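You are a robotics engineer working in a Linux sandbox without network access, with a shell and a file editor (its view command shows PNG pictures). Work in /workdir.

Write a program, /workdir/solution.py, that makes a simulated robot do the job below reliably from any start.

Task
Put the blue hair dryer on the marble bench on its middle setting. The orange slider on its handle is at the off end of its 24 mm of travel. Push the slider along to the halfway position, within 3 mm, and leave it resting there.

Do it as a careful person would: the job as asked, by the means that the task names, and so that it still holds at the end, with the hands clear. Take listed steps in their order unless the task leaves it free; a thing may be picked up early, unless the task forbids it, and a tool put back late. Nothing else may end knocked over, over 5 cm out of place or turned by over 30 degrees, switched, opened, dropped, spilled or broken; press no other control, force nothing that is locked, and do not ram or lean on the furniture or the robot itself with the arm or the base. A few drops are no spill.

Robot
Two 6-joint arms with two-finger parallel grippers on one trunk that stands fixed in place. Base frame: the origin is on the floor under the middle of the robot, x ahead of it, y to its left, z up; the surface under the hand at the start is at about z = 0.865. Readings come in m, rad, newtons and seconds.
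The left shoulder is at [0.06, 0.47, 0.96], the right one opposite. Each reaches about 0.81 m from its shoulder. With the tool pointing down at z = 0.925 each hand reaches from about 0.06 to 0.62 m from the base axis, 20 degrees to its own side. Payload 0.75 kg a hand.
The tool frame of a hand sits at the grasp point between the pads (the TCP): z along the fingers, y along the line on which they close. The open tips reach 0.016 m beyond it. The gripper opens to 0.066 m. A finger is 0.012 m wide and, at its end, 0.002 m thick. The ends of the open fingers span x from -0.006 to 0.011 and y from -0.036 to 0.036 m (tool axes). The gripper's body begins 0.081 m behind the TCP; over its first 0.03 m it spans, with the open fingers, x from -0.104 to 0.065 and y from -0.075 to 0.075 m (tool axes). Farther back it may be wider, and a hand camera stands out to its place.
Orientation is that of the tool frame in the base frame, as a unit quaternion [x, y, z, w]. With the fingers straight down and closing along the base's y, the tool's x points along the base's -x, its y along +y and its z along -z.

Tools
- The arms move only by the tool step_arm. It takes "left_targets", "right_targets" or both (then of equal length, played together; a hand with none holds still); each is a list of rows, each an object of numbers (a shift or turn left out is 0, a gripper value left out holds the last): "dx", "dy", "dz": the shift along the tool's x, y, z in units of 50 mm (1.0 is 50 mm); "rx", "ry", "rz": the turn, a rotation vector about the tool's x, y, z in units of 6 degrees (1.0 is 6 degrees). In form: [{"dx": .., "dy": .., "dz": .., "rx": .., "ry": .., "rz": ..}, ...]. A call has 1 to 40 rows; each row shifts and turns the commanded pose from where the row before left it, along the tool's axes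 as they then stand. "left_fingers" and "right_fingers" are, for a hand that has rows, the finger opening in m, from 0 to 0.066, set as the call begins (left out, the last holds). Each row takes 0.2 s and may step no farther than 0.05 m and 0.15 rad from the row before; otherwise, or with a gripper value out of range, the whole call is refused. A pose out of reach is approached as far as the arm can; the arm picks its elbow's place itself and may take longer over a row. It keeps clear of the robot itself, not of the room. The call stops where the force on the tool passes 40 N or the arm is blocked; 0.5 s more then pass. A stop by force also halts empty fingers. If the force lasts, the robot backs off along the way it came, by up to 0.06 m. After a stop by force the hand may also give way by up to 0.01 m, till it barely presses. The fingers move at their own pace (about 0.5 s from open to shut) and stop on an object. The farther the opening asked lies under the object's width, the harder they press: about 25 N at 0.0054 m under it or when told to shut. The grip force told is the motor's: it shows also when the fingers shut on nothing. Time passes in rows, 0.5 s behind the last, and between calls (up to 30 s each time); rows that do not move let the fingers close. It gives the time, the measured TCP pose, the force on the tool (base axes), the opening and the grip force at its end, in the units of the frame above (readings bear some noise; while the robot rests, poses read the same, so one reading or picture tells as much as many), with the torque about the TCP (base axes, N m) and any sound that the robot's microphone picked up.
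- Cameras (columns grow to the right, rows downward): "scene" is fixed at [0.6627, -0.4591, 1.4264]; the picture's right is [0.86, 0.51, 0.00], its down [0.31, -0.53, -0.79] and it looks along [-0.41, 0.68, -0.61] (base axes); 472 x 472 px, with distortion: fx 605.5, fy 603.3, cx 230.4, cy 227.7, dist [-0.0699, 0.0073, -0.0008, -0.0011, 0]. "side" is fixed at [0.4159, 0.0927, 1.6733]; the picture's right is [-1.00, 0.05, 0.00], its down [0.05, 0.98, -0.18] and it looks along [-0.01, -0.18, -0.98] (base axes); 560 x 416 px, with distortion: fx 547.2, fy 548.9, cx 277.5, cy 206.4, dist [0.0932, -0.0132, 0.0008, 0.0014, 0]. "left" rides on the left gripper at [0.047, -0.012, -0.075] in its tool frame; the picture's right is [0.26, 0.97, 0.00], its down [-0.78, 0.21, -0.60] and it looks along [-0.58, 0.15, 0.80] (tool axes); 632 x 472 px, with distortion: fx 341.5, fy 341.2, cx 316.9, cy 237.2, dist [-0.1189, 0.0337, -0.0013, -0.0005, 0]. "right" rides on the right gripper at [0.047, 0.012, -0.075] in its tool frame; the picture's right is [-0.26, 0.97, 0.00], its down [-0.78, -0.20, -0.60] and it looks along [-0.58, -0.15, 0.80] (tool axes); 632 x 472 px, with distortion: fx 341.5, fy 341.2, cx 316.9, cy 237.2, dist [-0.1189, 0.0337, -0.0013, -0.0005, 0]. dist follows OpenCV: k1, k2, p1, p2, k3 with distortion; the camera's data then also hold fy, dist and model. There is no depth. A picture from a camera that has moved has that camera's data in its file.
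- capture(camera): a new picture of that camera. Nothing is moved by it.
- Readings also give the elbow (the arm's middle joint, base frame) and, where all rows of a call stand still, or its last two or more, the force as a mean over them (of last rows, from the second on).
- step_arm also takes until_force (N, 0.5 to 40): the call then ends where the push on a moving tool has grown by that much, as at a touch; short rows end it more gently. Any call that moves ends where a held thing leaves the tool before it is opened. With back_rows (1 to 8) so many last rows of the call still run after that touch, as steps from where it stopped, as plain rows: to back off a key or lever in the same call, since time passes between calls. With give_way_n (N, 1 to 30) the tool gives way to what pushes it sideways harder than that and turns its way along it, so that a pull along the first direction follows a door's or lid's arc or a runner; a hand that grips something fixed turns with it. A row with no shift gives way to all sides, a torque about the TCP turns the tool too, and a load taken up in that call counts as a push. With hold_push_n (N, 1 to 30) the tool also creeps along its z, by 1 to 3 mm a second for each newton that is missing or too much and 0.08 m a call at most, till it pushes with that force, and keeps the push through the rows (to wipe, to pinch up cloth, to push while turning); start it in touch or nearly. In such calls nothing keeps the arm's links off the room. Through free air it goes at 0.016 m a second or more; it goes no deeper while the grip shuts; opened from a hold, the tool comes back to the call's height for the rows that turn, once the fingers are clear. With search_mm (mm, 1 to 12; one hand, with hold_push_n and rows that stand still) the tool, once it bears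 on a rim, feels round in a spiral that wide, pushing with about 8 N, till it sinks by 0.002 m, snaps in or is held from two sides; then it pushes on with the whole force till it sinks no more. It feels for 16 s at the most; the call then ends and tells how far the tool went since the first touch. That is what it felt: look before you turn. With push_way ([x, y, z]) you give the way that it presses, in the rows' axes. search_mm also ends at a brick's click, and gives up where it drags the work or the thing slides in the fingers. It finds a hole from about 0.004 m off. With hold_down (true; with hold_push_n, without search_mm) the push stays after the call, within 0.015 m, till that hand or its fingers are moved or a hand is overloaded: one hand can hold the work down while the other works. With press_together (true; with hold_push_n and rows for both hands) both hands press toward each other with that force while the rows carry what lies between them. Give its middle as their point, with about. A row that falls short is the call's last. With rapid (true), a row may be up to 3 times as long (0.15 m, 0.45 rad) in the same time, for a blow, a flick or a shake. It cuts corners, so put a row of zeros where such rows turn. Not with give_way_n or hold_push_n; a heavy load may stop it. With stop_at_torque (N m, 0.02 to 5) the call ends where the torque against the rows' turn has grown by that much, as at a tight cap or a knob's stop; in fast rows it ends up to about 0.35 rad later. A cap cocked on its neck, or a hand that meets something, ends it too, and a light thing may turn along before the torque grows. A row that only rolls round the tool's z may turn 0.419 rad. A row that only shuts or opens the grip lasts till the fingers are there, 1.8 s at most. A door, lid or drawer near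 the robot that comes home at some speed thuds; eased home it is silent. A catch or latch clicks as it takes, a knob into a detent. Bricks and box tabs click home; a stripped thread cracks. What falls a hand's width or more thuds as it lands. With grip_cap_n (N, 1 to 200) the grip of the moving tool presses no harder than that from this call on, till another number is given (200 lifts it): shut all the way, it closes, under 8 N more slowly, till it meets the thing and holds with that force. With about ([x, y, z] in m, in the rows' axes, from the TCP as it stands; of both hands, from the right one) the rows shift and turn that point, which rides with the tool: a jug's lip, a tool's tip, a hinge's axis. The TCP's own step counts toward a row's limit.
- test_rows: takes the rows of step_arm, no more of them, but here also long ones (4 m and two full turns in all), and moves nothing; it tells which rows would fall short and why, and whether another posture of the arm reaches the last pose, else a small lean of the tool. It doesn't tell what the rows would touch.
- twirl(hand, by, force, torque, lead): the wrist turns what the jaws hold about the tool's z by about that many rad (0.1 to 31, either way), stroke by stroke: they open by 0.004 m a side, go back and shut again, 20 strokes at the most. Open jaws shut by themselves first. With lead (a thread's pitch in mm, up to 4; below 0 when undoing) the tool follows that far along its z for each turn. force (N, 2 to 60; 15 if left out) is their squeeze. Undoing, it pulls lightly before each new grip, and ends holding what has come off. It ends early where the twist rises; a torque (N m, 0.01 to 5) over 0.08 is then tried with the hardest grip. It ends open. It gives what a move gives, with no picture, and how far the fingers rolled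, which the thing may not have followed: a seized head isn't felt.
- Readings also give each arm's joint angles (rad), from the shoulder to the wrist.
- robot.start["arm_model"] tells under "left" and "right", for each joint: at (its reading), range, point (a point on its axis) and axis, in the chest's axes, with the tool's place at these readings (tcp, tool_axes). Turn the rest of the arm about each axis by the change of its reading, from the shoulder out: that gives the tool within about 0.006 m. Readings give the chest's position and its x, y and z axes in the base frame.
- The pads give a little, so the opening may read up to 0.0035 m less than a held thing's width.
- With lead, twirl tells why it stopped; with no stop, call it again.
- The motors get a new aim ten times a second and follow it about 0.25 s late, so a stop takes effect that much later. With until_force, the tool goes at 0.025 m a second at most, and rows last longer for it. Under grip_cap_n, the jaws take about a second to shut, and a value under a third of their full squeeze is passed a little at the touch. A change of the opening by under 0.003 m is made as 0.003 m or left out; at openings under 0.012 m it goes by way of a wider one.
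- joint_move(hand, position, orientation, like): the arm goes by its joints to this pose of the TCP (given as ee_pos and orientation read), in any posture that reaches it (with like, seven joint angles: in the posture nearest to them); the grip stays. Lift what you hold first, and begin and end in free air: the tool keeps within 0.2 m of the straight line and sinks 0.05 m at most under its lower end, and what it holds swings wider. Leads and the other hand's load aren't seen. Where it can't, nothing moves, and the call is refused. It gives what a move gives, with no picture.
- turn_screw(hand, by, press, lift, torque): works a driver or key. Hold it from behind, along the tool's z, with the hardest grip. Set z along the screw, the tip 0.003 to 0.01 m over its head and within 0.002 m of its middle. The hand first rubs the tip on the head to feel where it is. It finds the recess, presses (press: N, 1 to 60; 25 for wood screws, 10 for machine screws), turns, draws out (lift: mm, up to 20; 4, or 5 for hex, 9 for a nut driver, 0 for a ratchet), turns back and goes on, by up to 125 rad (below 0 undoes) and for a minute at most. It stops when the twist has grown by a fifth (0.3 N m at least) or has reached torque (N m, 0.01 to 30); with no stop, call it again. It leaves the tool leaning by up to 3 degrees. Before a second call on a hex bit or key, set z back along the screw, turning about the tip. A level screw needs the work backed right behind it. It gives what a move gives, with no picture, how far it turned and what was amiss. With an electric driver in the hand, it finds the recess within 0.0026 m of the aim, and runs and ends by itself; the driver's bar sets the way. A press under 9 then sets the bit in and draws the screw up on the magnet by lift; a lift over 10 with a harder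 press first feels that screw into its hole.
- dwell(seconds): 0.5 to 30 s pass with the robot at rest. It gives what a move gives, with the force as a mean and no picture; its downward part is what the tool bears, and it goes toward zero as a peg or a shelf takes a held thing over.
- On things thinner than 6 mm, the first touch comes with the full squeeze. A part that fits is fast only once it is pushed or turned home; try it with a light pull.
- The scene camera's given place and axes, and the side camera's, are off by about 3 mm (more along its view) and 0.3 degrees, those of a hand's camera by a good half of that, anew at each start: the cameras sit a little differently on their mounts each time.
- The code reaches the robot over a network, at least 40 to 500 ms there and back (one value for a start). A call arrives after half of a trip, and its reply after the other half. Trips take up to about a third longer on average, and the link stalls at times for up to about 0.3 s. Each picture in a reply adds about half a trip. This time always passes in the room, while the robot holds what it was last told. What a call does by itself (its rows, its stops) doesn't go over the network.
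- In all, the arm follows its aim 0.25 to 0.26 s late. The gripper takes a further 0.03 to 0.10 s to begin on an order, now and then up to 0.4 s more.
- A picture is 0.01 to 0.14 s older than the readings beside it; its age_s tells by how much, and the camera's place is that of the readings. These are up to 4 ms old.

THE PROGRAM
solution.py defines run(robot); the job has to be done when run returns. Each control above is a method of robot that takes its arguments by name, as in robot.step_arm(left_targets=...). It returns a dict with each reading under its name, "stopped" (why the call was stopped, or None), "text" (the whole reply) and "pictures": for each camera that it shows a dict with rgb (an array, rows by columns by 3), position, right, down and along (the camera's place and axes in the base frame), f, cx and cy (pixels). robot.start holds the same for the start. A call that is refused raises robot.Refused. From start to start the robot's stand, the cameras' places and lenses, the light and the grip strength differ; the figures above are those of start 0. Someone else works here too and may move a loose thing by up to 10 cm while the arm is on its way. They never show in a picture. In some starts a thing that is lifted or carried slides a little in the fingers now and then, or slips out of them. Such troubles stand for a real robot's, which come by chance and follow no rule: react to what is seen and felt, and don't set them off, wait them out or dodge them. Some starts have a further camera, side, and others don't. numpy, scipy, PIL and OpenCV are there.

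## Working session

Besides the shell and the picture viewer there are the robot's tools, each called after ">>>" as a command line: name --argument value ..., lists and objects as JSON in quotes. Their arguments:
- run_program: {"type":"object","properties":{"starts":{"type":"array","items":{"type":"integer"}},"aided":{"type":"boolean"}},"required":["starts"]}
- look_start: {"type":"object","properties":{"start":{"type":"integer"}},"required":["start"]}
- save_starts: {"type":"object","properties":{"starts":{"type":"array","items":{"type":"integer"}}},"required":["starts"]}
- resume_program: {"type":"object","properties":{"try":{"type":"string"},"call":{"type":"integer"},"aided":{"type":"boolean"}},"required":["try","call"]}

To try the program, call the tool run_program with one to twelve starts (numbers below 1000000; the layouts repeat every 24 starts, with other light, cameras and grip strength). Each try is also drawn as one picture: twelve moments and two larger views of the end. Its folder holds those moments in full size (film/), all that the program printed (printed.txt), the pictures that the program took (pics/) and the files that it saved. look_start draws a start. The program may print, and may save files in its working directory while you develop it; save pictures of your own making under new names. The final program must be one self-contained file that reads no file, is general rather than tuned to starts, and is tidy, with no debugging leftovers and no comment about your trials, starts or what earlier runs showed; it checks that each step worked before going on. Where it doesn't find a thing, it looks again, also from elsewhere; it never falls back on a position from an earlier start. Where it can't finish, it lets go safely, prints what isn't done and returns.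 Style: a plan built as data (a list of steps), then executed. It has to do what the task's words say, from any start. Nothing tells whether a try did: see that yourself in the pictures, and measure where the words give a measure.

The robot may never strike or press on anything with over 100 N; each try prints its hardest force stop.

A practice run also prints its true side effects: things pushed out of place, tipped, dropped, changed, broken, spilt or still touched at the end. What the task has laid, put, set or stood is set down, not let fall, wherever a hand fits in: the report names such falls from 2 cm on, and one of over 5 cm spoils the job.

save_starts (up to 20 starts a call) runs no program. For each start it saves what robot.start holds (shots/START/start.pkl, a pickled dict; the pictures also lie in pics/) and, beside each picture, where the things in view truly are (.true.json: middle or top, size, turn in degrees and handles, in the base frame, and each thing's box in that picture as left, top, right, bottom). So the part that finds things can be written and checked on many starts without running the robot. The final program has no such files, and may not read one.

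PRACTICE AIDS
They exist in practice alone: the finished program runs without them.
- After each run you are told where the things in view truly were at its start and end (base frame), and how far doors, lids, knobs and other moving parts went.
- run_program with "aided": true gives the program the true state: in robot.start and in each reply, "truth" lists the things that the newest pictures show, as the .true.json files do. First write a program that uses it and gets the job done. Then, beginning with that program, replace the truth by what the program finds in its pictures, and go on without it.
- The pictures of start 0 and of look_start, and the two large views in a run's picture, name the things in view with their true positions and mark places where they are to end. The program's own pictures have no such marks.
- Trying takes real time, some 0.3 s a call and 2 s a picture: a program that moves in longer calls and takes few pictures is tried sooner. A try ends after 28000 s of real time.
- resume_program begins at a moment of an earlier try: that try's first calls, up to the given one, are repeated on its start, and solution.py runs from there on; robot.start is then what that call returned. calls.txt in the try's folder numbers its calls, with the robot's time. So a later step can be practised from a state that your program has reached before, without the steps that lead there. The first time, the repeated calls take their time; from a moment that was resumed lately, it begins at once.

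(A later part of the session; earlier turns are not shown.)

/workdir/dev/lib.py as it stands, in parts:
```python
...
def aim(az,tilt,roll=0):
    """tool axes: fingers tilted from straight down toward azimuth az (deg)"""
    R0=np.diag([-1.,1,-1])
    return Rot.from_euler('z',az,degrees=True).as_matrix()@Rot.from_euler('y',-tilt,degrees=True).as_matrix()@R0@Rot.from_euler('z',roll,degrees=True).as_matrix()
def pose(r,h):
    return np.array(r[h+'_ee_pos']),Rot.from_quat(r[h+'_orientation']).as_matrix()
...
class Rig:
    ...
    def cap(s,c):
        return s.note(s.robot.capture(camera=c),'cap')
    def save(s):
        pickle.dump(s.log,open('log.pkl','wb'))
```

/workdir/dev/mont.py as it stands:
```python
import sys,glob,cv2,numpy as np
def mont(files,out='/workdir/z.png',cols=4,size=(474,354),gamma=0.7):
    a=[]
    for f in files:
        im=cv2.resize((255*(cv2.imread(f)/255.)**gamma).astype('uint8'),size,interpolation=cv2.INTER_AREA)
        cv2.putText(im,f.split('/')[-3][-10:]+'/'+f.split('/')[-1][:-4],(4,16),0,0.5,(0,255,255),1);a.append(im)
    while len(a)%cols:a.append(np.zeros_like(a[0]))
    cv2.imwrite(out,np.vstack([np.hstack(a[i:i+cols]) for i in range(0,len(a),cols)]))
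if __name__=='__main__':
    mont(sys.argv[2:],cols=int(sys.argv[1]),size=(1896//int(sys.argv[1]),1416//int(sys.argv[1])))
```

```bash
cd /workdir; cat > dev/see.py <<'E'
import cv2
import numpy as np

HANDLE_TOP = 0.922
def lens(pic):
    k = np.array([[pic['f'], 0, pic['cx']], [0, pic.get('fy', pic['f']), pic['cy']], [0, 0, 1.0]])
    axes = np.array([pic['right'], pic['down'], pic['along']], float)
    return k, np.array(pic.get('dist', np.zeros(5)), float), axes, np.array(pic['position'], float)

def to_plane(pic, pixels, z):
    k, dist, axes, eye = lens(pic)
    flat = cv2.undistortPoints(np.array(pixels, float).reshape(-1, 1, 2), k, dist).reshape(-1, 2)
    rays = np.c_[flat, np.ones(len(flat))] @ axes
    return eye + rays * ((z - eye[2]) / rays[:, 2:])

def top_view(pic, centre, yaw, xs, ys):
    k, dist, axes, eye = lens(pic)
    c, s = np.cos(yaw), np.sin(yaw)
    x, y = np.meshgrid(xs, ys)
    pts = np.stack([centre[0] + c * x - s * y, centre[1] + s * x + c * y, np.full(x.shape, centre[2])], -1)
    cam = (pts - eye) @ axes.T
    u, v = cam[..., 0] / cam[..., 2], cam[..., 1] / cam[..., 2]
    r2 = u * u + v * v
    g = 1 + r2 * (dist[0] + r2 * (dist[1] + r2 * dist[4]))
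    col = k[0, 0] * (u * g + 2 * dist[2] * u * v + dist[3] * (r2 + 2 * u * u)) + k[0, 2]
    row = k[1, 1] * (v * g + dist[2] * (r2 + 2 * v * v) + 2 * dist[3] * u * v) + k[1, 2]
    return cv2.remap(pic['rgb'].astype('float32'), col.astype('float32'), row.astype('float32'), cv2.INTER_LINEAR)
E
cat > dev/calib.py <<'E'
import sys;sys.path.insert(0,'dev')
from see import *
import pickle,json
xs=np.arange(-0.07,0.17,0.00025);ys=np.arange(0.07,-0.07,-0.00025)
acc=[];
for s in range(40):
    d=pickle.load(open(f'shots/{s}/start.pkl','rb'));p=d['pictures']['side']
    T={t['name']:t for t in json.load(open(f'shots/{s}/pics/000_side.true.json'))['things']}
    c=np.array(T['hair dryer switch']['centre']);c[2]=0.926
    v=c-p['position'];el=np.degrees(np.arcsin(-v[2]/np.linalg.norm(v)))
    im=top_view(p,c,0,xs,ys)
    o=(im[...,0]-im[...,2]);o[:,400:]=-99;o[:200]=-99;o[360:]=-99;o[:,:200]=-99
    m=o>(np.percentile(o[260:300,260:300],80)+np.median(o[260:300,340:380]))/2;y,x=np.nonzero(m)
    off=np.array([xs[0]+x.mean()*.00025,ys[0]-y.mean()*.00025,0])
    if el>70:
        print(s,round(el),np.round(off*1e3,1),round(m.sum()/16),m.sum(0).max()/4,m.sum(1).max()/4)
        acc.append(top_view(p,c+off,0,xs,ys))
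A=np.mean(acc,0)
out=[A]
for s,h in((0,'right'),(1,'left')):
    L=pickle.load(open(f'runs/006_start{s}/log.pkl','rb'));p=[r['pictures'][h] for t,r,c in L if t=='cap' and h in r['pictures']][-1]
    out.append(top_view(p,[0.523,0.025*(2*s-1),0.926],0,xs,ys))
im=np.vstack(out);im=(255*(im/255)**0.7).astype('uint8')
for x in range(0,960,40):cv2.line(im,(x,0),(x,12),(255,255,0))
cv2.imwrite('z.png',im[...,::-1])
B=A[...,2]-A[...,1];r=B[270:290].mean(0);print('button profile',np.round(r[440:530:3],1),xs[440])
B=A[...,0]-A[...,2];r=B[274:286].mean(0);print('lamp profile',np.round(r[165:215:2],1),xs[165])
E
python3 dev/calib.py
```

```text
0 78 [2.3 0.  0. ] 294 19.25 16.25
1 75 [-0.9  2.5  0. ] 295 19.25 17.0
3 80 [-0.5  0.3  0. ] 273 18.5 16.75
4 73 [2.  2.4 0. ] 294 18.75 17.25
5 72 [ 3.1 -0.4  0. ] 300 18.75 17.25
6 72 [1.5 4.8 0. ] 284 18.5 17.5
7 74 [2.  0.6 0. ] 292 19.0 16.5
9 81 [1.2 1.6 0. ] 295 19.25 16.75
10 85 [-1.3  1.2  0. ] 278 18.75 16.0
11 79 [-4.1  3.5  0. ] 279 18.75 17.0
12 80 [-4.   1.8  0. ] 282 19.25 16.75
13 80 [-2.8 -0.6  0. ] 289 19.25 16.25
14 77 [-2.1 -0.5  0. ] 294 19.25 16.75
15 75 [0.7 2.4 0. ] 286 19.0 17.0
16 78 [-3.8  1.7  0. ] 276 18.5 16.75
17 76 [ 2.1 -3.9  0. ] 291 19.25 16.25
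20 84 [-2.8  2.4  0. ] 272 18.75 16.25
21 76 [ 1.5 -0.2  0. ] 279 18.25 16.75
23 71 [-0.1  0.1  0. ] 301 20.0 16.5
27 73 [-1.   0.9  0. ] 291 19.0 16.75
29 73 [0.6 0.3 0. ] 286 18.25 16.75
30 72 [-0.7  2.5  0. ] 280 19.25 16.0
31 75 [0.2 0.1 0. ] 287 18.25 17.0
33 73 [ 0.4 -1.6  0. ] 274 18.25 17.25
34 77 [-0.8 -5.6  0. ] 283 19.0 16.75
36 76 [-5.2  4.2  0. ] 281 19.0 16.25
37 76 [ 0.3 -0.9  0. ] 275 18.5 16.75
38 70 [-0.2 -2.2  0. ] 300 18.75 17.5
39 81 [ 0.7 -2.3  0. ] 283 19.0 16.5
button profile [19.3 20.3 21.9 24.3 27.8 32.  36.5 40.7 43.9 45.9 46.8 46.4 45.3 43.7
 42.3 41.6 42.  43.  44.1 44.6 44.  41.6 38.1 33.7 29.3 25.3 22.3 20.4
 19.3 18.7] 0.04000000000000009
lamp profile [-36.8 -35.4 -33.6 -31.4 -29.  -26.4 -23.9 -21.5 -19.6 -18.3 -17.4 -17.4
 -18.1 -19.4 -21.3 -23.5 -25.9 -28.3 -30.5 -32.4 -33.9 -35.  -35.9 -36.5
 -36.8] -0.02874999999999997
```

View /workdir/z.png

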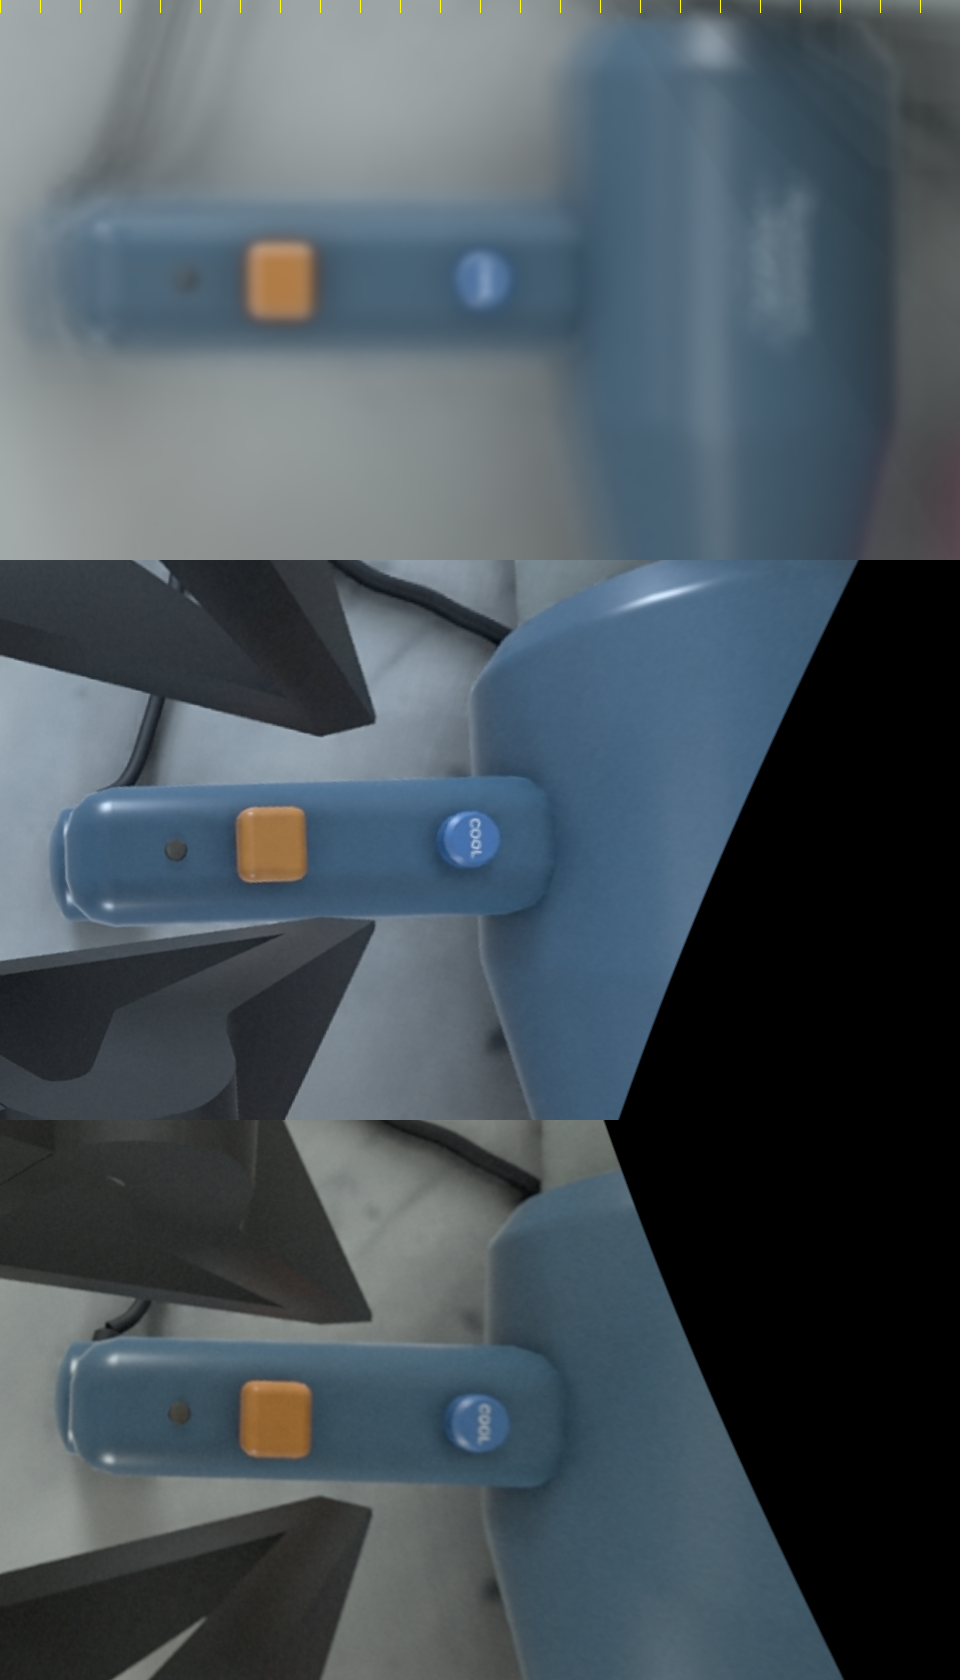

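```bash
cd /workdir; cat > dev/see.py <<'E'
from collections import namedtuple

import cv2
import numpy as np
from scipy import ndimage

# The dryer, along its handle from the slider's off place toward the barrel (m).
HANDLE_TOP = 0.865 + 0.057
BUTTON_AT, LAMP_AT = 0.0505, -0.0235
SLIDER_MID, BUTTON_MID, LAMP_MID = 0.004, 0.002, 0.0005     # heights over the handle's top
SLIDER_AREA = 0.016 * 0.018

Sight = namedtuple('Sight', 'slider yaw setting')


def heading(yaw):
    return np.array([np.cos(yaw), np.sin(yaw), 0.0])


def lens(pic):
    matrix = np.array([[pic['f'], 0, pic['cx']], [0, pic.get('fy', pic['f']), pic['cy']], [0, 0, 1.0]])
    axes = np.array([pic['right'], pic['down'], pic['along']], float)
    return matrix, np.array(pic.get('dist', np.zeros(5)), float), axes, np.array(pic['position'], float)


def ray(pic, pixel):
    matrix, dist, axes, _ = lens(pic)
    u, v = cv2.undistortPoints(np.array([[pixel]], float), matrix, dist)[0, 0]
    return np.array([u, v, 1.0]) @ axes


def at_height(eye, way, z):
    return eye + way * (z - eye[2]) / way[2]


def sample(pic, image, points):
    """The image's values where these points of the room appear; NaN outside the picture."""
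    matrix, dist, axes, eye = lens(pic)
    cam = (points - eye) @ axes.T
    depth = np.maximum(cam[..., 2], 1e-6)
    u, v = np.clip(cam[..., 0] / depth, -3, 3), np.clip(cam[..., 1] / depth, -3, 3)
    r2 = u * u + v * v
    gain = 1 + r2 * (dist[0] + r2 * (dist[1] + r2 * dist[4]))
    col = matrix[0, 0] * (u * gain + 2 * dist[2] * u * v + dist[3] * (r2 + 2 * u * u)) + matrix[0, 2]
    row = matrix[1, 1] * (v * gain + dist[2] * (r2 + 2 * v * v) + 2 * dist[3] * u * v) + matrix[1, 2]
    col[r2 > 1.8] = -9
    return ndimage.map_coordinates(image, [row, col], order=1, cval=np.nan)


def grid(origin, yaw, along, across):
    """Level points around an origin: rows run across the given heading, columns along it."""
    x, y = np.meshgrid(along, across)
    return origin + x[..., None] * heading(yaw) + y[..., None] * heading(yaw + np.pi / 2)


def tints(pic):
    """Log colour ratios red/blue, blue/green and red/green, with the camera's colour cast taken out."""
    log = np.log(cv2.GaussianBlur(pic['rgb'].astype('float32'), (0, 0), 0.7) + 4)
    maps = [log[..., a] - log[..., b] for a, b in ((0, 2), (2, 1), (0, 1))]
    grey = (log[..., 1] > np.median(log[..., 1])) & (abs(maps[0]) < 0.35)
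    return [m - np.median(m[grey]) if grey.any() else m for m in maps]


def share(values):
    """The mean of what was in the picture; zero where too little was."""
    seen = np.isfinite(values)
    return float(values[seen].mean()) if seen.mean() > 0.25 else 0.0


def find_slider(pic, top=HANDLE_TOP):
    """An orange block of the slider's size on a blue handle: (score, its middle, the handle's heading) or None."""
    warm, _, red = tints(pic)
    blue = (warm < -0.25).astype('float32')
    orange = ndimage.binary_opening((warm > 0.15) & (red > 0.08), np.ones((2, 2)))
    count, labels, stats, centres = cv2.connectedComponentsWithStats(orange.astype('uint8'))
    eye = np.array(pic['position'], float)
    best = None
    for i in range(1, count):
        way = ray(pic, centres[i])
        if stats[i, cv2.CC_STAT_AREA] < 20 or way[2] > -0.15:
            continue
        middle = at_height(eye, way, top + SLIDER_MID)
        depth = (middle - eye) @ np.array(pic['along'])
        size = stats[i, cv2.CC_STAT_AREA] * (depth / pic['f']) ** 2 / np.linalg.norm(way) / SLIDER_AREA
        if not (0.4 < size < 2.5 and 0.25 < middle[0] < 0.9 and abs(middle[1]) < 0.45):
            continue
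        origin = middle - [0, 0, SLIDER_MID + 0.004]
        yaws = np.radians(np.arange(-180, 180, 3.0))
        handle = np.r_[-0.044:-0.029:0.005, 0.018:0.07:0.005]
        scores = []
        for yaw in yaws:
            on = share(sample(pic, blue, grid(origin, yaw, handle, np.linspace(-0.012, 0.012, 5))))
            barrel = share(sample(pic, blue, grid(origin, yaw, np.r_[0.09:0.13:0.01], np.r_[-0.08:0.05:0.02])))
            beyond = share(sample(pic, blue, grid(origin, yaw, np.r_[-0.12:-0.085:0.01], np.r_[-0.02:0.021:0.01])))
            scores.append((on + 0.3 * barrel - 0.3 * beyond, on))
        scores = np.array(scores)
        k = np.argmax(ndimage.gaussian_filter1d(scores[:, 0], 1.5, mode='wrap'))
        if scores[k, 1] > 0.6 and (best is None or scores[k, 0] > best[0]):
            best = (scores[k, 0], middle, yaws[k])
    return best


def find_spot(pic, image, origin, yaw, along, across, radius, least):
    """The middle of the round spot of this radius that stands out most in a level window, or None."""
    pitch = 0.0004
    rim = radius * 1.2 + 0.002
    xs = np.arange(along[0] - rim, along[1] + rim, pitch)
    ys = np.arange(-across - rim, across + rim, pitch)
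    points = grid(origin, yaw, xs, ys)
    view = sample(pic, image, points)
    seen = np.isfinite(view)
    if seen.mean() < 0.5:
        return None
    view = np.where(seen, view, np.nanmedian(view)).astype('float32')
    half = int(rim / pitch)
    r = np.hypot(*np.mgrid[-half:half + 1, -half:half + 1]) * pitch
    inner, outer = r < radius * 0.9, (r > radius * 1.2) & (r <= rim)
    response = cv2.matchTemplate(view, (inner / inner.sum() - outer / outer.sum()).astype('float32'), cv2.TM_CCORR)
    row, col = np.unravel_index(np.argmax(response), response.shape)
    if response[row, col] < least:
        return None
    window = np.s_[row:row + 2 * half + 1, col:col + 2 * half + 1]
    if not seen[window][inner].all():
        return None
    level = (np.percentile(view[window][inner], 70) + np.median(view[window][outer])) / 2
    blob = ndimage.binary_opening(view[window] > level) & (r <= rim)
    labels, count = ndimage.label(blob)
    if not count:
        return None
    big = np.flatnonzero(np.bincount(labels.ravel())[1:] > 0.15 * inner.sum()) + 1
    if not len(big):
        return None
    hull = cv2.convexHull(np.argwhere(np.isin(labels, big))[:, ::-1].astype('int32'))
    blob = cv2.fillConvexPoly(np.zeros(blob.shape, 'uint8'), hull, 1) > 0
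    if not 0.5 < blob.sum() * pitch ** 2 / (np.pi * radius ** 2) < 2.2:
        return None
    return points[window][blob].mean(0)


def read_handle(pic, top=HANDLE_TOP):
    """A close look at the handle. The fixed lamp and cool button are the ruler that the slider is read against."""
    found = find_slider(pic, top)
    if found is None:
        return None
    _, middle, yaw = found
    warm, violet, _ = tints(pic)
    slider = find_spot(pic, np.minimum(warm, 0.3), middle, yaw, (-0.002, 0.002), 0.002, 0.0105, 0.15)
    button = find_spot(pic, violet, middle, yaw, (0.021, 0.062), 0.012, 0.0072, 0.04)
    if slider is None or button is None:
        return None
    yaw = np.arctan2(*(button - slider)[1::-1])
    gap = np.linalg.norm(button - slider)
    window = (gap - 0.088, min(gap - 0.062, -0.0175))
    lamp = find_spot(pic, warm, slider, yaw, window, 0.004, 0.003, 0.12)
    if lamp is None:
        return None
    eye = np.array(pic['position'], float)
    for _ in range(3):
        marks = [at_height(eye, p - eye, top + h) for p, h in
                 ((slider, SLIDER_MID), (button, BUTTON_MID), (lamp, LAMP_MID))]
        ruler = (marks[1] - marks[2])[:2]
        top = eye[2] - (eye[2] - top) * (BUTTON_AT - LAMP_AT) / np.linalg.norm(ruler)
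    yaw = np.arctan2(ruler[1], ruler[0])
    offset = marks[0] - marks[2]
    if abs(offset @ heading(yaw + np.pi / 2)) > 0.003:
        return None
    return Sight(marks[0], yaw, offset @ heading(yaw) + LAMP_AT)
E
cat > dev/tsee.py <<'E'
import sys;sys.path.insert(0,'dev')
from see import *
import pickle,json,glob,time
np.set_printoptions(precision=1,suppress=True,linewidth=160)
res={}
for s in range(40):
    d=pickle.load(open(f'shots/{s}/start.pkl','rb'))
    T={t['name']:t for t in json.load(open(f'shots/{s}/pics/000_side.true.json'))['things']};c=np.array(T['hair dryer switch']['centre'])
    for cam,p in d['pictures'].items():
        t=time.time();f=find_slider(p)
        res.setdefault(cam,[]).append(None if f is None else (s,f[0],*((f[1]-c)[:2]*1e3),np.degrees(f[2]),time.time()-t))
for cam,r in res.items():
    a=np.array([x for x in r if x]);print(cam,len(a),'missing',[i for i,x in enumerate(r) if not x][:10])
    if len(a):print(' min',a.min(0),'max',a.max(0))
for run in sorted(glob.glob('runs/006*')):
    L=pickle.load(open(run+'/log.pkl','rb'))
    for t,r,c in L:
        for h in ('left','right'):
            if t=='cap' and h in r['pictures']:
                T={t['name']:t for t in r['truth']};f=read_handle(r['pictures'][h])
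                print(run[5:],None if f is None else ((f.slider-T['hair dryer switch']['centre'])*1e3,round(np.degrees(f.yaw),1),round(f.setting*1e3,2)),end=' | ')
    print()
E
python3 dev/tsee.py | sed 's/np.float64//g;s/array//g'
```

```text
scene 40 missing []
 min [  0.    0.8  -6.3 -96.6  -9.    0. ] max [ 39.    1.3 152.    5.5 129.    0.3]
right 21 missing [0, 1, 2, 7, 9, 13, 15, 16, 18, 19]
 min [   3.     1.   -16.8  -28.4 -117.     0. ] max [ 37.    1.2 178.8  33.2   3.    0.3]
left 10 missing [0, 1, 3, 4, 6, 7, 8, 9, 10, 11]
 min [   2.     0.7  -22.4 -156.5    6.     0.1] max [ 37.    1.2 153.6  22.1 162.    0.3]
side 40 missing []
 min [ 0.   1.2 -5.1 -5.7 -3.   0.1] max [39.   1.3  3.   4.5  3.   0.4]
006_start0 None | 006_start0 (([-3. , -0.7,  0.5]), (2.0), (0.01)) | 006_start0 (([-2.5, -1.4,  0.4]), (1.9), (-0.18)) | 006_start0 (([-2.3, -1. , -0. ]), (1.9), (0.03)) | 
006_start1 None | 006_start1 (([-0.6, -5.2,  3.8]), (-1.5), (-0.33)) | 006_start1 (([-1.2, -4.6,  2.5]), (-1.6), (-0.33)) | 006_start1 (([-1.9, -4.4,  2.1]), (-1.7), (-0.17)) | 
006_start2 None | 006_start2 (([-2.2, 12. , -1.2]), (-0.6), (-0.19)) | 006_start2 (([-1.8,  9.6, -2. ]), (-0.6), (-0.19)) | 006_start2 (([-2. ,  7.6, -2.6]), (-0.6), (0.1)) | 
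006_start3 None | 006_start3 (([ 2. ,  7.1, 16.4]), (2.9), (-0.71)) | 006_start3 (([ 0.6,  8.4, 12.9]), (3.2), (-0.96)) | 006_start3 (([-0.5, 10.6,  8.4]), (3.4), (-0.24)) | 
006_start4 None | 006_start4 (([ 0.4,  0.4, -5.5]), (-2.1), (-0.1)) | 006_start4 (([ 0.6,  0.4, -5.6]), (-2.1), (-0.18)) | 006_start4 (([ 0.6, -0. , -5.6]), (-2.1), (0.08)) | 
006_start5 None | 006_start5 (([-2.4,  4.9,  6.9]), (2.2), (-0.37)) | 006_start5 (([-3.2,  5.6,  6.4]), (2.3), (-0.47)) | 006_start5 (([-4.2,  6.6,  5.6]), (2.6), (-0.36)) | 
```

```bash
cd /workdir; cat > dev/e5.py <<'E'
PRESS=0.012
CORNER=np.array([-0.006,0,0.016])
def run(robot):
    g=Rig(robot);out=open('out.txt','w')
    def P(*a): print(*a,file=out,flush=True)
    sw=np.array(g.truth['hair dryer switch']['centre'])
    h='right' if sw[1]<0 else 'left'; sg=1 if h=='right' else -1
    o='left' if h=='right' else 'right'
    def go(*a,**k): return g.go(h,*a,show=False,**k)
    def tip():
        p,R=pose(g.r,h);return p+R@CORNER
    def look():
        s=read_handle(g.cap(h)['pictures'][h]);T=g.truth;p,R=pose(g.r,h)
        P('err',np.round((p-g.cmd[h][0])*1e3,1),'tip',np.round(tip()*1e3,1),'rel',None if s is None else np.round((tip()-s.slider)*1e3,1),'see',None if s is None else round(s.setting*1e3,1),'true',round(T['hair dryer switch']['now']*1e3,1),T['hair dryer cool button']['centre'][:2],T['hair dryer']['yaw'],'F',g.r[h+'_ft_force'],g.r[h+'_grip_width'],g.r[h+'_gripper_force'],[l for l in g.r['text'].split('\n') if 'heard' in l or 'stop' in l or 'reach' in l])
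        return s
    g.go(o,[0.27,0.30*sg,1.09],step=0.04,show=False)
    go([0.38,-0.10*sg,1.07],aim(0,30,0))
    go(None,aim(0,30,-90*sg),turn=0.14)
    go(None,aim(0,30,-179*sg),turn=0.14)
    R=aim(0,50,180)
    go(sw+[-0.012,0,0.07],R,**{h+'_fingers':0.030},tail=1)
    s=look();R=aim(np.degrees(s.yaw),50,180)
    for dz,gain in((0.022,1),(0.012,1),(0.004,1),(-0.003,1)):
        e=s.slider+[0.001,0,dz]-tip()
        go(g.cmd[h][0]+e*gain,R,step=0.008,tail=1);s=look() or s
    go(tail=3,**{h+'_fingers':0.0});look()
    p=g.cmd[h][0].copy();p[2]=pose(g.r,h)[0][2]-0.004-PRESS
    go(p,step=0.004,tail=1);s=look() or s
    for i in range(22):
        go(g.cmd[h][0]+0.002*heading(s.yaw));look()
        if g.truth['hair dryer switch']['now']>0.022:break
    p=pose(g.r,h)[0];go(p,step=0.004,tail=1);look()
    go(tail=3,**{h+'_fingers':0.03});look()
    go(g.cmd[h][0]+[-0.01,0,0.06],step=0.01);look()
    g.save()
E
cat dev/lib.py dev/see.py dev/e5.py > solution.py
```

```text
(no output)
```

>>> run_program --starts '[0,2]' --aided true

```text
start 0: the program ran to its end; ended at 42 s after 54 calls; force stops 0; side effects: none; picture: runs/007_start0/film.png
truly, at the start (base frame, m): hair dryer switch middle [0.523, -0.025, 0.926], slid to 0.0 (shut 0.0, open 0.024); hair dryer cool button middle [0.574, -0.025, 0.924], slid to -0.0 (shut 0.0, open 0.003); hot towel cabinet switch middle [0.628, 0.075, 0.93], turned to -0.0 degrees (shut 0.0, open 18.0); hair straightener switch middle [0.539, -0.337, 0.903], turned to -0.0 degrees (shut 0.0, open 18.0); white flannel middle [0.556, 0.297, 0.868], its own corners [[0.478, 0.381, 0.868], [0.473, 0.224, 0.869], [0.63, 0.217, 0.87], [0.635, 0.373, 0.869]], 100% lying open; hot towel cabinet door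 middle [0.64, 0.239, 0.974], turned to 0.0 degrees (shut 0.0, open 105.0); hair dryer middle [0.573, -0.06, 0.907], turned -90.0 degrees; hair straightener middle [0.54, -0.445, 0.882], turned -90.0 degrees; hair straightener jaw middle [0.54, -0.495, 0.905], turned to -0.0 degrees (shut 0.0, open 10.0); heated roller set switch middle [0.719, -0.262, 0.909], turned to -0.0 degrees (shut 0.0, open 18.0); wax disc middle [0.655, -0.4, 0.886], turned -90.0 degrees; hot towel cabinet middle [0.761, 0.21, 0.97], turned -90.0 degrees; wax disc middle [0.655, -0.4, 0.872], turned -90.0 degrees
truly, at the end (base frame, m): hair dryer switch middle [0.549, -0.023, 0.926], slid to 0.024 (shut 0.0, open 0.024); hair dryer cool button middle [0.577, -0.023, 0.924], slid to -0.0 (shut 0.0, open 0.003); hair dryer middle [0.576, -0.058, 0.907], turned -90.0 degrees; hot towel cabinet switch middle [0.628, 0.075, 0.93], turned to -0.0 degrees (shut 0.0, open 18.0); hair dryer cord middle [0.758, -0.019, 0.888]; heated roller middle [0.772, -0.096, 0.939], turned -90.0 degrees; heated roller middle [0.772, -0.138, 0.939], turned -10.0 degrees; hot towel cabinet door middle [0.64, 0.239, 0.974], turned to 0.0 degrees (shut 0.0, open 105.0); heated roller middle [0.772, -0.18, 0.939], turned 70.0 degrees; hot towel cabinet middle [0.761, 0.21, 0.97], turned -90.0 degrees; heated roller middle [0.828, -0.096, 0.939], turned -50.0 degrees; heated roller set lid middle [0.799, -0.18, 0.983], turned to -0.0 degrees (shut 0.0, open 98.0); heated roller set switch middle [0.719, -0.262, 0.909], turned to -0.0 degrees (shut 0.0, open 18.0); heated roller set middle [0.785, -0.18, 0.921], turned -90.0 degrees; heated roller middle [0.772, -0.222, 0.939], turned 150.0 degrees; heated roller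 middle [0.828, -0.138, 0.939], turned 30.0 degrees
truly, parts that move: hair dryer switch slides from 0 (shut) to 24 (open) mm: 0 at the start, 0 to 24 on the way, 24 at the end; hair dryer cool button slides from 0 (shut) to 3 (open) mm: -0 at the start, -0 to -0 on the way, -0 at the end; hot towel cabinet switch turns from 0 (shut) to 18 (open) degrees: -0 at the start, -0 to -0 on the way, -0 at the end; hair straightener switch turns from 0 (shut) to 18 (open) degrees: -0 at the start, -0 to -0 on the way, -0 at the end; hot towel cabinet door turns from 0 (shut) to 105 (open) degrees: 0 at the start, 0 to 0 on the way, 0 at the end; hair straightener jaw turns from 0 (shut) to 10 (open) degrees: -0 at the start, -0 to -0 on the way, -0 at the end; heated roller set switch turns from 0 (shut) to 18 (open) degrees: -0 at the start, -0 to -0 on the way, -0 at the end; heated roller set lid turns from 0 (shut) to 98 (open) degrees: -0 at the start, -0 to -0 on the way, -0 at the end

start 2: the program ran to its end; ended at 59 s after 68 calls; force stops 0; side effects: none; picture: runs/007_start2/film.png
truly, at the start (base frame, m): hair dryer switch middle [0.573, -0.025, 0.926], slid to 0.0 (shut 0.0, open 0.024); hair straightener switch middle [0.589, -0.337, 0.903], turned to -0.0 degrees (shut 0.0, open 18.0); hair dryer cool button middle [0.624, -0.025, 0.924], slid to -0.0 (shut 0.0, open 0.003); hair straightener middle [0.59, -0.445, 0.882], turned -90.0 degrees; hair dryer middle [0.623, -0.06, 0.907], turned -90.0 degrees; hair straightener jaw middle [0.59, -0.495, 0.905], turned to -0.0 degrees (shut 0.0, open 10.0); wax disc middle [0.705, -0.4, 0.886], turned -90.0 degrees; heated roller set switch middle [0.769, -0.262, 0.909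], turned to -0.0 degrees (shut 0.0, open 18.0); wax disc middle [0.705, -0.4, 0.872], turned -90.0 degrees; hot towel cabinet switch middle [0.678, 0.075, 0.93], turned to -0.0 degrees (shut 0.0, open 18.0); wax disc middle [0.705, -0.447, 0.872], turned -90.0 degrees; white flannel middle [0.606, 0.297, 0.868], its own corners [[0.528, 0.381, 0.868], [0.523, 0.224, 0.869], [0.68, 0.217, 0.87], [0.685, 0.373, 0.869]], 100% lying open
truly, at the end (base frame, m): hair dryer switch middle [0.606, -0.024, 0.926], slid to 0.012 (shut 0.0, open 0.024); hair dryer cool button middle [0.645, -0.023, 0.924], slid to -0.0 (shut 0.0, open 0.003); hair dryer middle [0.644, -0.058, 0.907], turned -89.0 degrees; hot towel cabinet switch middle [0.678, 0.075, 0.93], turned to -0.0 degrees (shut 0.0, open 18.0); hair dryer cord middle [0.81, -0.018, 0.888]; heated roller middle [0.822, -0.096, 0.939], turned -90.0 degrees; heated roller middle [0.822, -0.138, 0.939], turned -10.0 degrees; heated roller middle [0.822, -0.18, 0.939], turned 70.0 degrees; hot towel cabinet door middle [0.69, 0.239, 0.974], turned to 0.0 degrees (shut 0.0, open 105.0); heated roller middle [0.878, -0.096, 0.939], turned -50.0 degrees; heated roller set middle [0.835, -0.18, 0.921], turned -90.0 degrees; hot towel cabinet middle [0.811, 0.21, 0.97], turned -90.0 degrees; heated roller set switch middle [0.769, -0.262, 0.909], turned to -0.0 degrees (shut 0.0, open 18.0); heated roller set lid middle [0.849, -0.18, 0.983], turned to -0.0 degrees (shut 0.0, open 98.0); heated roller middle [0.822, -0.222, 0.939], turned 150.0 degrees; heated roller middle [0.878, -0.138, 0.939], turned 30.0 degrees
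truly, parts that move: hair dryer switch slides from 0 (shut) to 24 (open) mm: 0 at the start, 0 to 12.3 on the way, 12 at the end; hair straightener switch turns from 0 (shut) to 18 (open) degrees: -0 at the start, -0 to -0 on the way, -0 at the end; hair dryer cool button slides from 0 (shut) to 3 (open) mm: -0 at the start, -0 to -0 on the way, -0 at the end; hair straightener jaw turns from 0 (shut) to 10 (open) degrees: -0 at the start, -0 to -0 on the way, -0 at the end; heated roller set switch turns from 0 (shut) to 18 (open) degrees: -0 at the start, -0 to -0 on the way, -0 at the end; hot towel cabinet switch turns from 0 (shut) to 18 (open) degrees: -0 at the start, -0 to -0 on the way, -0 at the end; hot towel cabinet door turns from 0 (shut) to 105 (open) degrees: 0 at the start, 0 to 0 on the way, 0 at the end; heated roller set lid turns from 0 (shut) to 98 (open) degrees: -0 at the start, -0 to -0 on the way, -0 at the end
```

```bash
cd /workdir; for d in runs/007*; do echo $d; cat $d/out.txt; done
```

```text
runs/007_start0
err [-3.3 -1.3  2. ] tip [516.  -26.4 983.1] rel [-4.3 -0.2 56.7] see -0.1 true 0.0 [0.574, -0.025] -90.0 F [-13.9, -20.1, -3.2] 0.0301 0.1 []
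err [-0.9  1.6  7.5] tip [523.8 -22.8 953.9] rel [ 2.9  3.3 27.5] see 0.0 true 0.0 [0.574, -0.025] -90.0 F [2.2, 4.1, 6.0] 0.0301 0.0 []
err [-0.7  1.3  5.3] tip [522.1 -26.5 936.2] rel [ 1.4 -0.4  9.9] see 0.1 true 0.0 [0.574, -0.025] -90.0 F [3.1, 6.2, 5.6] 0.0301 0.0 []
err [-0.1  0.7  8.2] tip [522.2 -26.6 933.2] rel [ 1.4 -0.5  6.9] see 0.1 true 0.0 [0.574, -0.025] -90.0 F [2.0, 4.1, 5.8] 0.0301 0.0 []
err [1.  0.9 7.6] tip [523.  -25.9 922.7] rel [ 2.4  0.1 -3.1] see 0.1 true 0.0 [0.574, -0.025] -90.0 F [1.3, 2.8, 5.1] 0.0301 0.1 []
err [1.3 1.3 6.7] tip [523.4 -25.5 921.9] rel [ 2.1 -1.4 -3.9] see 0.9 true 0.3 [0.574, -0.025] -90.0 F [5.4, 7.9, 7.7] 0.0168 24.8 []
err [ 2.6  1.3 15.6] tip [525.  -25.5 921.6] rel [ 2.2 -1.6 -4.3] see 2.1 true 1.5 [0.574, -0.025] -90.0 F [7.0, 12.3, 12.3] 0.0168 25.3 []
err [ 0.6  1.2 15.6] tip [525.  -25.5 921.6] rel [ 2.1 -1.5 -4.3] see 2.1 true 1.6 [0.574, -0.025] -90.0 F [-2.6, 0.3, 9.7] 0.0168 24.7 []
err [-1.   1.2 15.7] tip [525.2 -25.5 921.7] rel [ 2.  -1.5 -3.9] see 2.2 true 1.7 [0.574, -0.025] -90.0 F [-13.5, -15.7, 7.5] 0.0168 24.6 []
err [-0.7  1.1 15.9] tip [527.5 -25.4 921.9] rel [ 2.3 -1.4 -4.1] see 4.4 true 4.0 [0.574, -0.025] -90.0 F [-15.3, -17.8, 5.9] 0.0168 24.7 []
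err [-0.3  0.9 15.9] tip [529.9 -25.5 921.9] rel [ 1.8 -1.4 -4.2] see 6.7 true 6.7 [0.574, -0.025] -90.0 F [-13.7, -17.4, 8.0] 0.0168 25.0 []
err [ 0.8  0.9 15.8] tip [533.  -25.5 921.8] rel [ 1.9 -1.4 -4.3] see 10.0 true 9.8 [0.574, -0.025] -90.0 F [-12.2, -15.1, 6.6] 0.0168 25.1 []
err [ 1.1  0.7 15.9] tip [535.3 -25.6 921.9] rel [ 2.2 -1.9 -3.9] see 12.1 true 11.8 [0.574, -0.025] -90.0 F [-12.0, -17.7, 5.3] 0.0168 25.0 ['heard: click']
err [-0.3  1.1 15.8] tip [535.9 -25.1 921.8] rel [ 1.9 -1.3 -4.1] see 12.7 true 12.4 [0.574, -0.025] -90.0 F [-16.2, -20.4, 5.6] 0.0168 24.9 []
err [-1.1  1.5 15.8] tip [537.1 -24.7 921.8] rel [ 2.  -1.6 -4.1] see 12.8 true 12.5 [0.575, -0.024] -90.0 F [-14.1, -18.7, 6.4] 0.0168 24.9 []
err [-1.5  2.4 15.6] tip [538.7 -23.7 921.6] rel [ 2.2 -1.4 -4.2] see 12.9 true 12.7 [0.576, -0.023] -90.0 F [-16.4, -19.3, 5.9] 0.0168 25.5 []
err [-2.2  3.2 15.9] tip [540.  -22.7 921.9] rel [ 2.2 -1.3 -3.9] see 13.1 true 12.9 [0.577, -0.023] -90.0 F [-16.7, -19.0, 6.7] 0.0168 24.8 []
err [-2.8  3.  15.8] tip [541.4 -23.  921.8] rel [ 2.1 -1.6 -4. ] see 14.5 true 14.4 [0.577, -0.023] -90.0 F [-16.3, -19.6, 6.2] 0.0168 25.3 []
err [-2.8  3.1 15.8] tip [543.4 -22.8 921.8] rel [ 2.  -1.2 -4.1] see 16.5 true 16.3 [0.577, -0.023] -90.0 F [-13.3, -15.0, 6.8] 0.0168 24.7 []
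err [-1.9  3.  15.9] tip [546.3 -22.7 921.9] rel [ 2.  -1.1 -4. ] see 19.4 true 19.2 [0.577, -0.023] -90.0 F [-14.1, -16.8, 5.9] 0.0168 25.4 []
err [-1.1  2.8 16.1] tip [549.1 -22.9 922.1] rel [ 2.2 -1.2 -4. ] see 22.0 true 22.0 [0.577, -0.023] -90.0 F [-11.9, -15.8, 5.9] 0.0168 25.3 []
err [-0.9  2.8 15.9] tip [551.3 -22.8 921.9] rel [ 2.3 -0.8 -4.4] see 24.3 true 24.0 [0.577, -0.023] -90.0 F [-14.1, -18.6, 5.7] 0.0168 24.9 ['heard: click']
err [-1.2 -0.5  0.5] tip [549.8 -23.6 922.2] rel [ 1.8 -1.4 -4.3] see 24.2 true 23.9 [0.577, -0.023] -90.0 F [-14.8, -22.1, -1.9] 0.0168 25.2 []
err [-1.2 -0.5  0.5] tip [549.7 -23.6 922.2] rel [ 2.2  0.3 -4.3] see 23.6 true 23.9 [0.577, -0.023] -90.0 F [-4.0, -5.5, -1.7] 0.0297 0.1 []
err [ -0.3  -0.5 -26. ] tip [540.3 -24.1 955.5] rel [-7.1 -0.4 29. ] see 23.7 true 24.0 [0.577, -0.023] -90.0 F [-1.8, -1.6, -8.0] 0.0297 0.1 []
runs/007_start2
err [-1.5  0.3 -1.8] tip [567.9 -24.7 979.3] rel [-3.4 -9.6 55.5] see -0.3 true 0.0 [0.624, -0.025] -90.0 F [-19.2, -25.3, -5.5] 0.0301 0.1 []
err [ 1.  -1.4 -0.6] tip [574.7 -16.9 947. ] rel [ 3.2  0.4 23.6] see -0.1 true 0.0 [0.624, -0.025] -90.0 F [-11.3, -15.1, -0.4] 0.0301 0.0 []
err [ 0.8 -1.6 -9.3] tip [572.2 -17.8 926.7] rel [0.9 1.3 3.8] see -0.0 true 0.0 [0.624, -0.025] -90.0 F [14.6, 17.9, 3.0] 0.0301 0.0 []
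err [ 0.6 -0.3 -9.7] tip [572.1 -17.8 926.5] rel [0.8 1.3 3.6] see -0.0 true 0.0 [0.624, -0.025] -90.0 F [11.7, 15.6, 2.3] 0.0301 0.0 []
err [  0.3   0.8 -10.6] tip [572. -18. 919.] rel [ 0.9  1.8 -3.6] see 0.0 true 0.0 [0.624, -0.025] -90.0 F [15.7, 22.5, 2.9] 0.0301 0.0 []
err [  0.4   0.5 -10.5] tip [572.1 -18.3 919.1] rel [ 0.7 -4.6 -3.8] see 0.3 true 0.1 [0.624, -0.023] -91.0 F [8.2, 10.9, 0.3] 0.0173 32.8 []
err [ 2.6  1.7 15. ] tip [574.8 -16.8 918.4] rel [ 0.4 -4.3 -4. ] see 1.0 true 0.4 [0.626, -0.022] -92.0 F [12.7, 18.8, 12.8] 0.017 33.3 []
err [ 0.5  1.7 15. ] tip [574.7 -16.9 918.4] rel [ 0.4 -4.4 -4. ] see 1.1 true 0.4 [0.626, -0.022] -92.0 F [-12.0, -14.5, 6.5] 0.017 32.5 []
err [-1.   1.9 15.1] tip [575.1 -16.6 918.5] rel [ 0.8 -4.6 -3.9] see 0.9 true 0.4 [0.626, -0.021] -92.0 F [-20.0, -23.3, 6.3] 0.017 32.9 []
err [-1.2  2.7 15.1] tip [576.9 -15.9 918.4] rel [ 0.7 -4.6 -4. ] see 1.0 true 0.4 [0.628, -0.02] -92.0 F [-19.5, -22.2, 5.2] 0.017 32.7 []
err [-2.2  3.4 15.2] tip [577.9 -15.2 918.5] rel [ 0.7 -4.3 -3.9] see 1.1 true 0.4 [0.629, -0.02] -92.0 F [-19.8, -21.8, 5.7] 0.017 33.1 []
err [-2.4  4.2 15.2] tip [579.7 -14.5 918.5] rel [ 0.5 -4.3 -4.1] see 1.1 true 0.4 [0.631, -0.019] -91.0 F [-20.2, -21.8, 5.3] 0.017 33.2 []
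err [-3.   4.2 15.5] tip [581.1 -14.5 918.8] rel [ 0.5 -4.7 -4. ] see 1.0 true 0.4 [0.632, -0.019] -91.0 F [-14.9, -15.0, 5.8] 0.017 33.0 []
err [-3.7  4.4 15.2] tip [582.5 -14.4 918.6] rel [ 0.5 -4.7 -3.9] see 1.0 true 0.4 [0.633, -0.019] -91.0 F [-21.3, -22.7, 4.3] 0.017 33.2 []
err [-3.6  4.4 15.3] tip [584.6 -14.5 918.7] rel [ 0.4 -4.6 -4.3] see 1.1 true 0.4 [0.635, -0.019] -91.0 F [-22.0, -23.6, 4.9] 0.017 32.9 []
err [-3.4  4.5 15.3] tip [586.8 -14.5 918.7] rel [ 0.7 -4.3 -4.3] see 1.0 true 0.4 [0.637, -0.019] -91.0 F [-21.7, -23.6, 3.5] 0.017 33.2 []
err [-3.4  4.5 15.6] tip [588.8 -14.6 919. ] rel [ 0.6 -4.8 -4.1] see 0.9 true 0.4 [0.64, -0.019] -91.0 F [-21.1, -22.3, 4.9] 0.017 33.0 []
err [-4.8  4.6 15.3] tip [589.4 -14.6 918.7] rel [ 0.9 -4.8 -4.3] see 1.0 true 0.5 [0.64, -0.019] -91.0 F [-23.4, -23.5, 5.1] 0.017 33.2 []
err [-3.4  4.5 15.6] tip [592.8 -14.8 919. ] rel [ 0.7 -4.7 -4.2] see 1.0 true 0.5 [0.643, -0.019] -91.0 F [-22.5, -23.8, 5.1] 0.017 32.6 []
err [-3.2  4.7 15.5] tip [595.  -14.5 918.9] rel [ 1.  -4.3 -4.6] see 1.1 true 0.5 [0.645, -0.019] -91.0 F [-22.6, -23.2, 5.1] 0.017 33.0 []
err [-4.1  4.7 15.6] tip [596.1 -14.6 919. ] rel [ 1.  -4.3 -4.5] see 1.0 true 0.5 [0.646, -0.019] -91.0 F [-22.5, -23.0, 5.1] 0.017 33.2 []
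err [-4.4  4.7 15.9] tip [597.8 -14.7 919.3] rel [ 0.9 -4.6 -4.3] see 1.1 true 0.5 [0.647, -0.019] -91.0 F [-22.8, -24.3, 4.7] 0.017 33.1 []
err [-4.9  5.1 16.1] tip [599.3 -14.5 919.5] rel [ 1.1 -4.5 -4.1] see 0.9 true 0.7 [0.648, -0.019] -91.0 F [-23.7, -24.0, 4.6] 0.017 32.8 []
err [-4.6  5.1 16. ] tip [601.6 -14.5 919.4] rel [ 1.4 -4.5 -4.7] see 3.2 true 2.9 [0.648, -0.019] -91.0 F [-21.2, -21.8, 4.9] 0.017 33.2 []
err [-3.4  5.3 16.3] tip [604.8 -14.4 919.7] rel [ 1.4 -4.4 -4.4] see 5.7 true 5.5 [0.648, -0.019] -91.0 F [-19.2, -19.9, 5.7] 0.017 32.9 []
err [-3.4  5.4 16.4] tip [606.8 -14.3 919.8] rel [ 0.8 -4.4 -4.5] see 7.8 true 7.7 [0.648, -0.02] -91.0 F [-17.8, -18.6, 4.8] 0.017 33.4 []
err [-3.6  5.3 16.7] tip [608.6 -14.4 920.1] rel [ 0.7 -4.4 -4.4] see 9.7 true 9.5 [0.648, -0.02] -91.0 F [-16.7, -16.9, 4.7] 0.017 33.4 []
err [-2.9  4.8 17. ] tip [611.4 -15.  920.4] rel [  7.6  -1.5 -20.4] see 18.0 true 11.8 [0.647, -0.021] -91.0 F [-14.7, -14.0, 4.9] 0.017 33.0 ['heard: click']
err [-3.9  4.3 18.5] tip [612.2 -15.6 921.9] rel [ 1.5 -4.1 -4.2] see 11.8 true 11.8 [0.647, -0.023] -90.0 F [-20.0, -22.1, 5.0] 0.017 33.3 []
err [ -2.3  -2.  -16.5] tip [609.6 -18.  905.2] rel [ 0.4 -6.2 -8.5] see 12.5 true 12.3 [0.646, -0.023] -90.0 F [-1.6, 0.9, -4.1] 0.0173 32.9 ['right hand out of reach, approached as far as the arm can: row 5 (row 5: joint 2 at its end (1 is at the shoulder); short by 0.005 m and 0.0 rad)']
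err [ 0.5 -2.1 -1.2] tip [612.8 -18.  920.7] rel [ 2.7 -5.7 -4.6] see 11.8 true 12.0 [0.646, -0.022] -91.0 F [-0.8, -0.4, 2.7] 0.0301 0.0 []
err [  3.  -5. -51.] tip [604.8 -21.1 930.6] rel [-4.  -7.6  4.6] see 11.7 true 12.0 [0.645, -0.023] -89.0 F [-2.3, -4.6, -2.1] 0.0301 0.0 ['right hand out of reach, approached as far as the arm can: row 4 (row 4: the arm is stretched; short by 0.009 m and 0.0 rad)']
```

```bash
cd /workdir; f=($(ls runs/007_start2/pics/0*_right.png)); g=($(ls runs/007_start0/pics/0*_right.png)); python3 dev/mont.py 3 ${f[5]} ${f[6]} ${f[22]} ${f[28]} ${f[31]} ${g[7]}
```

```text
(no output)
```

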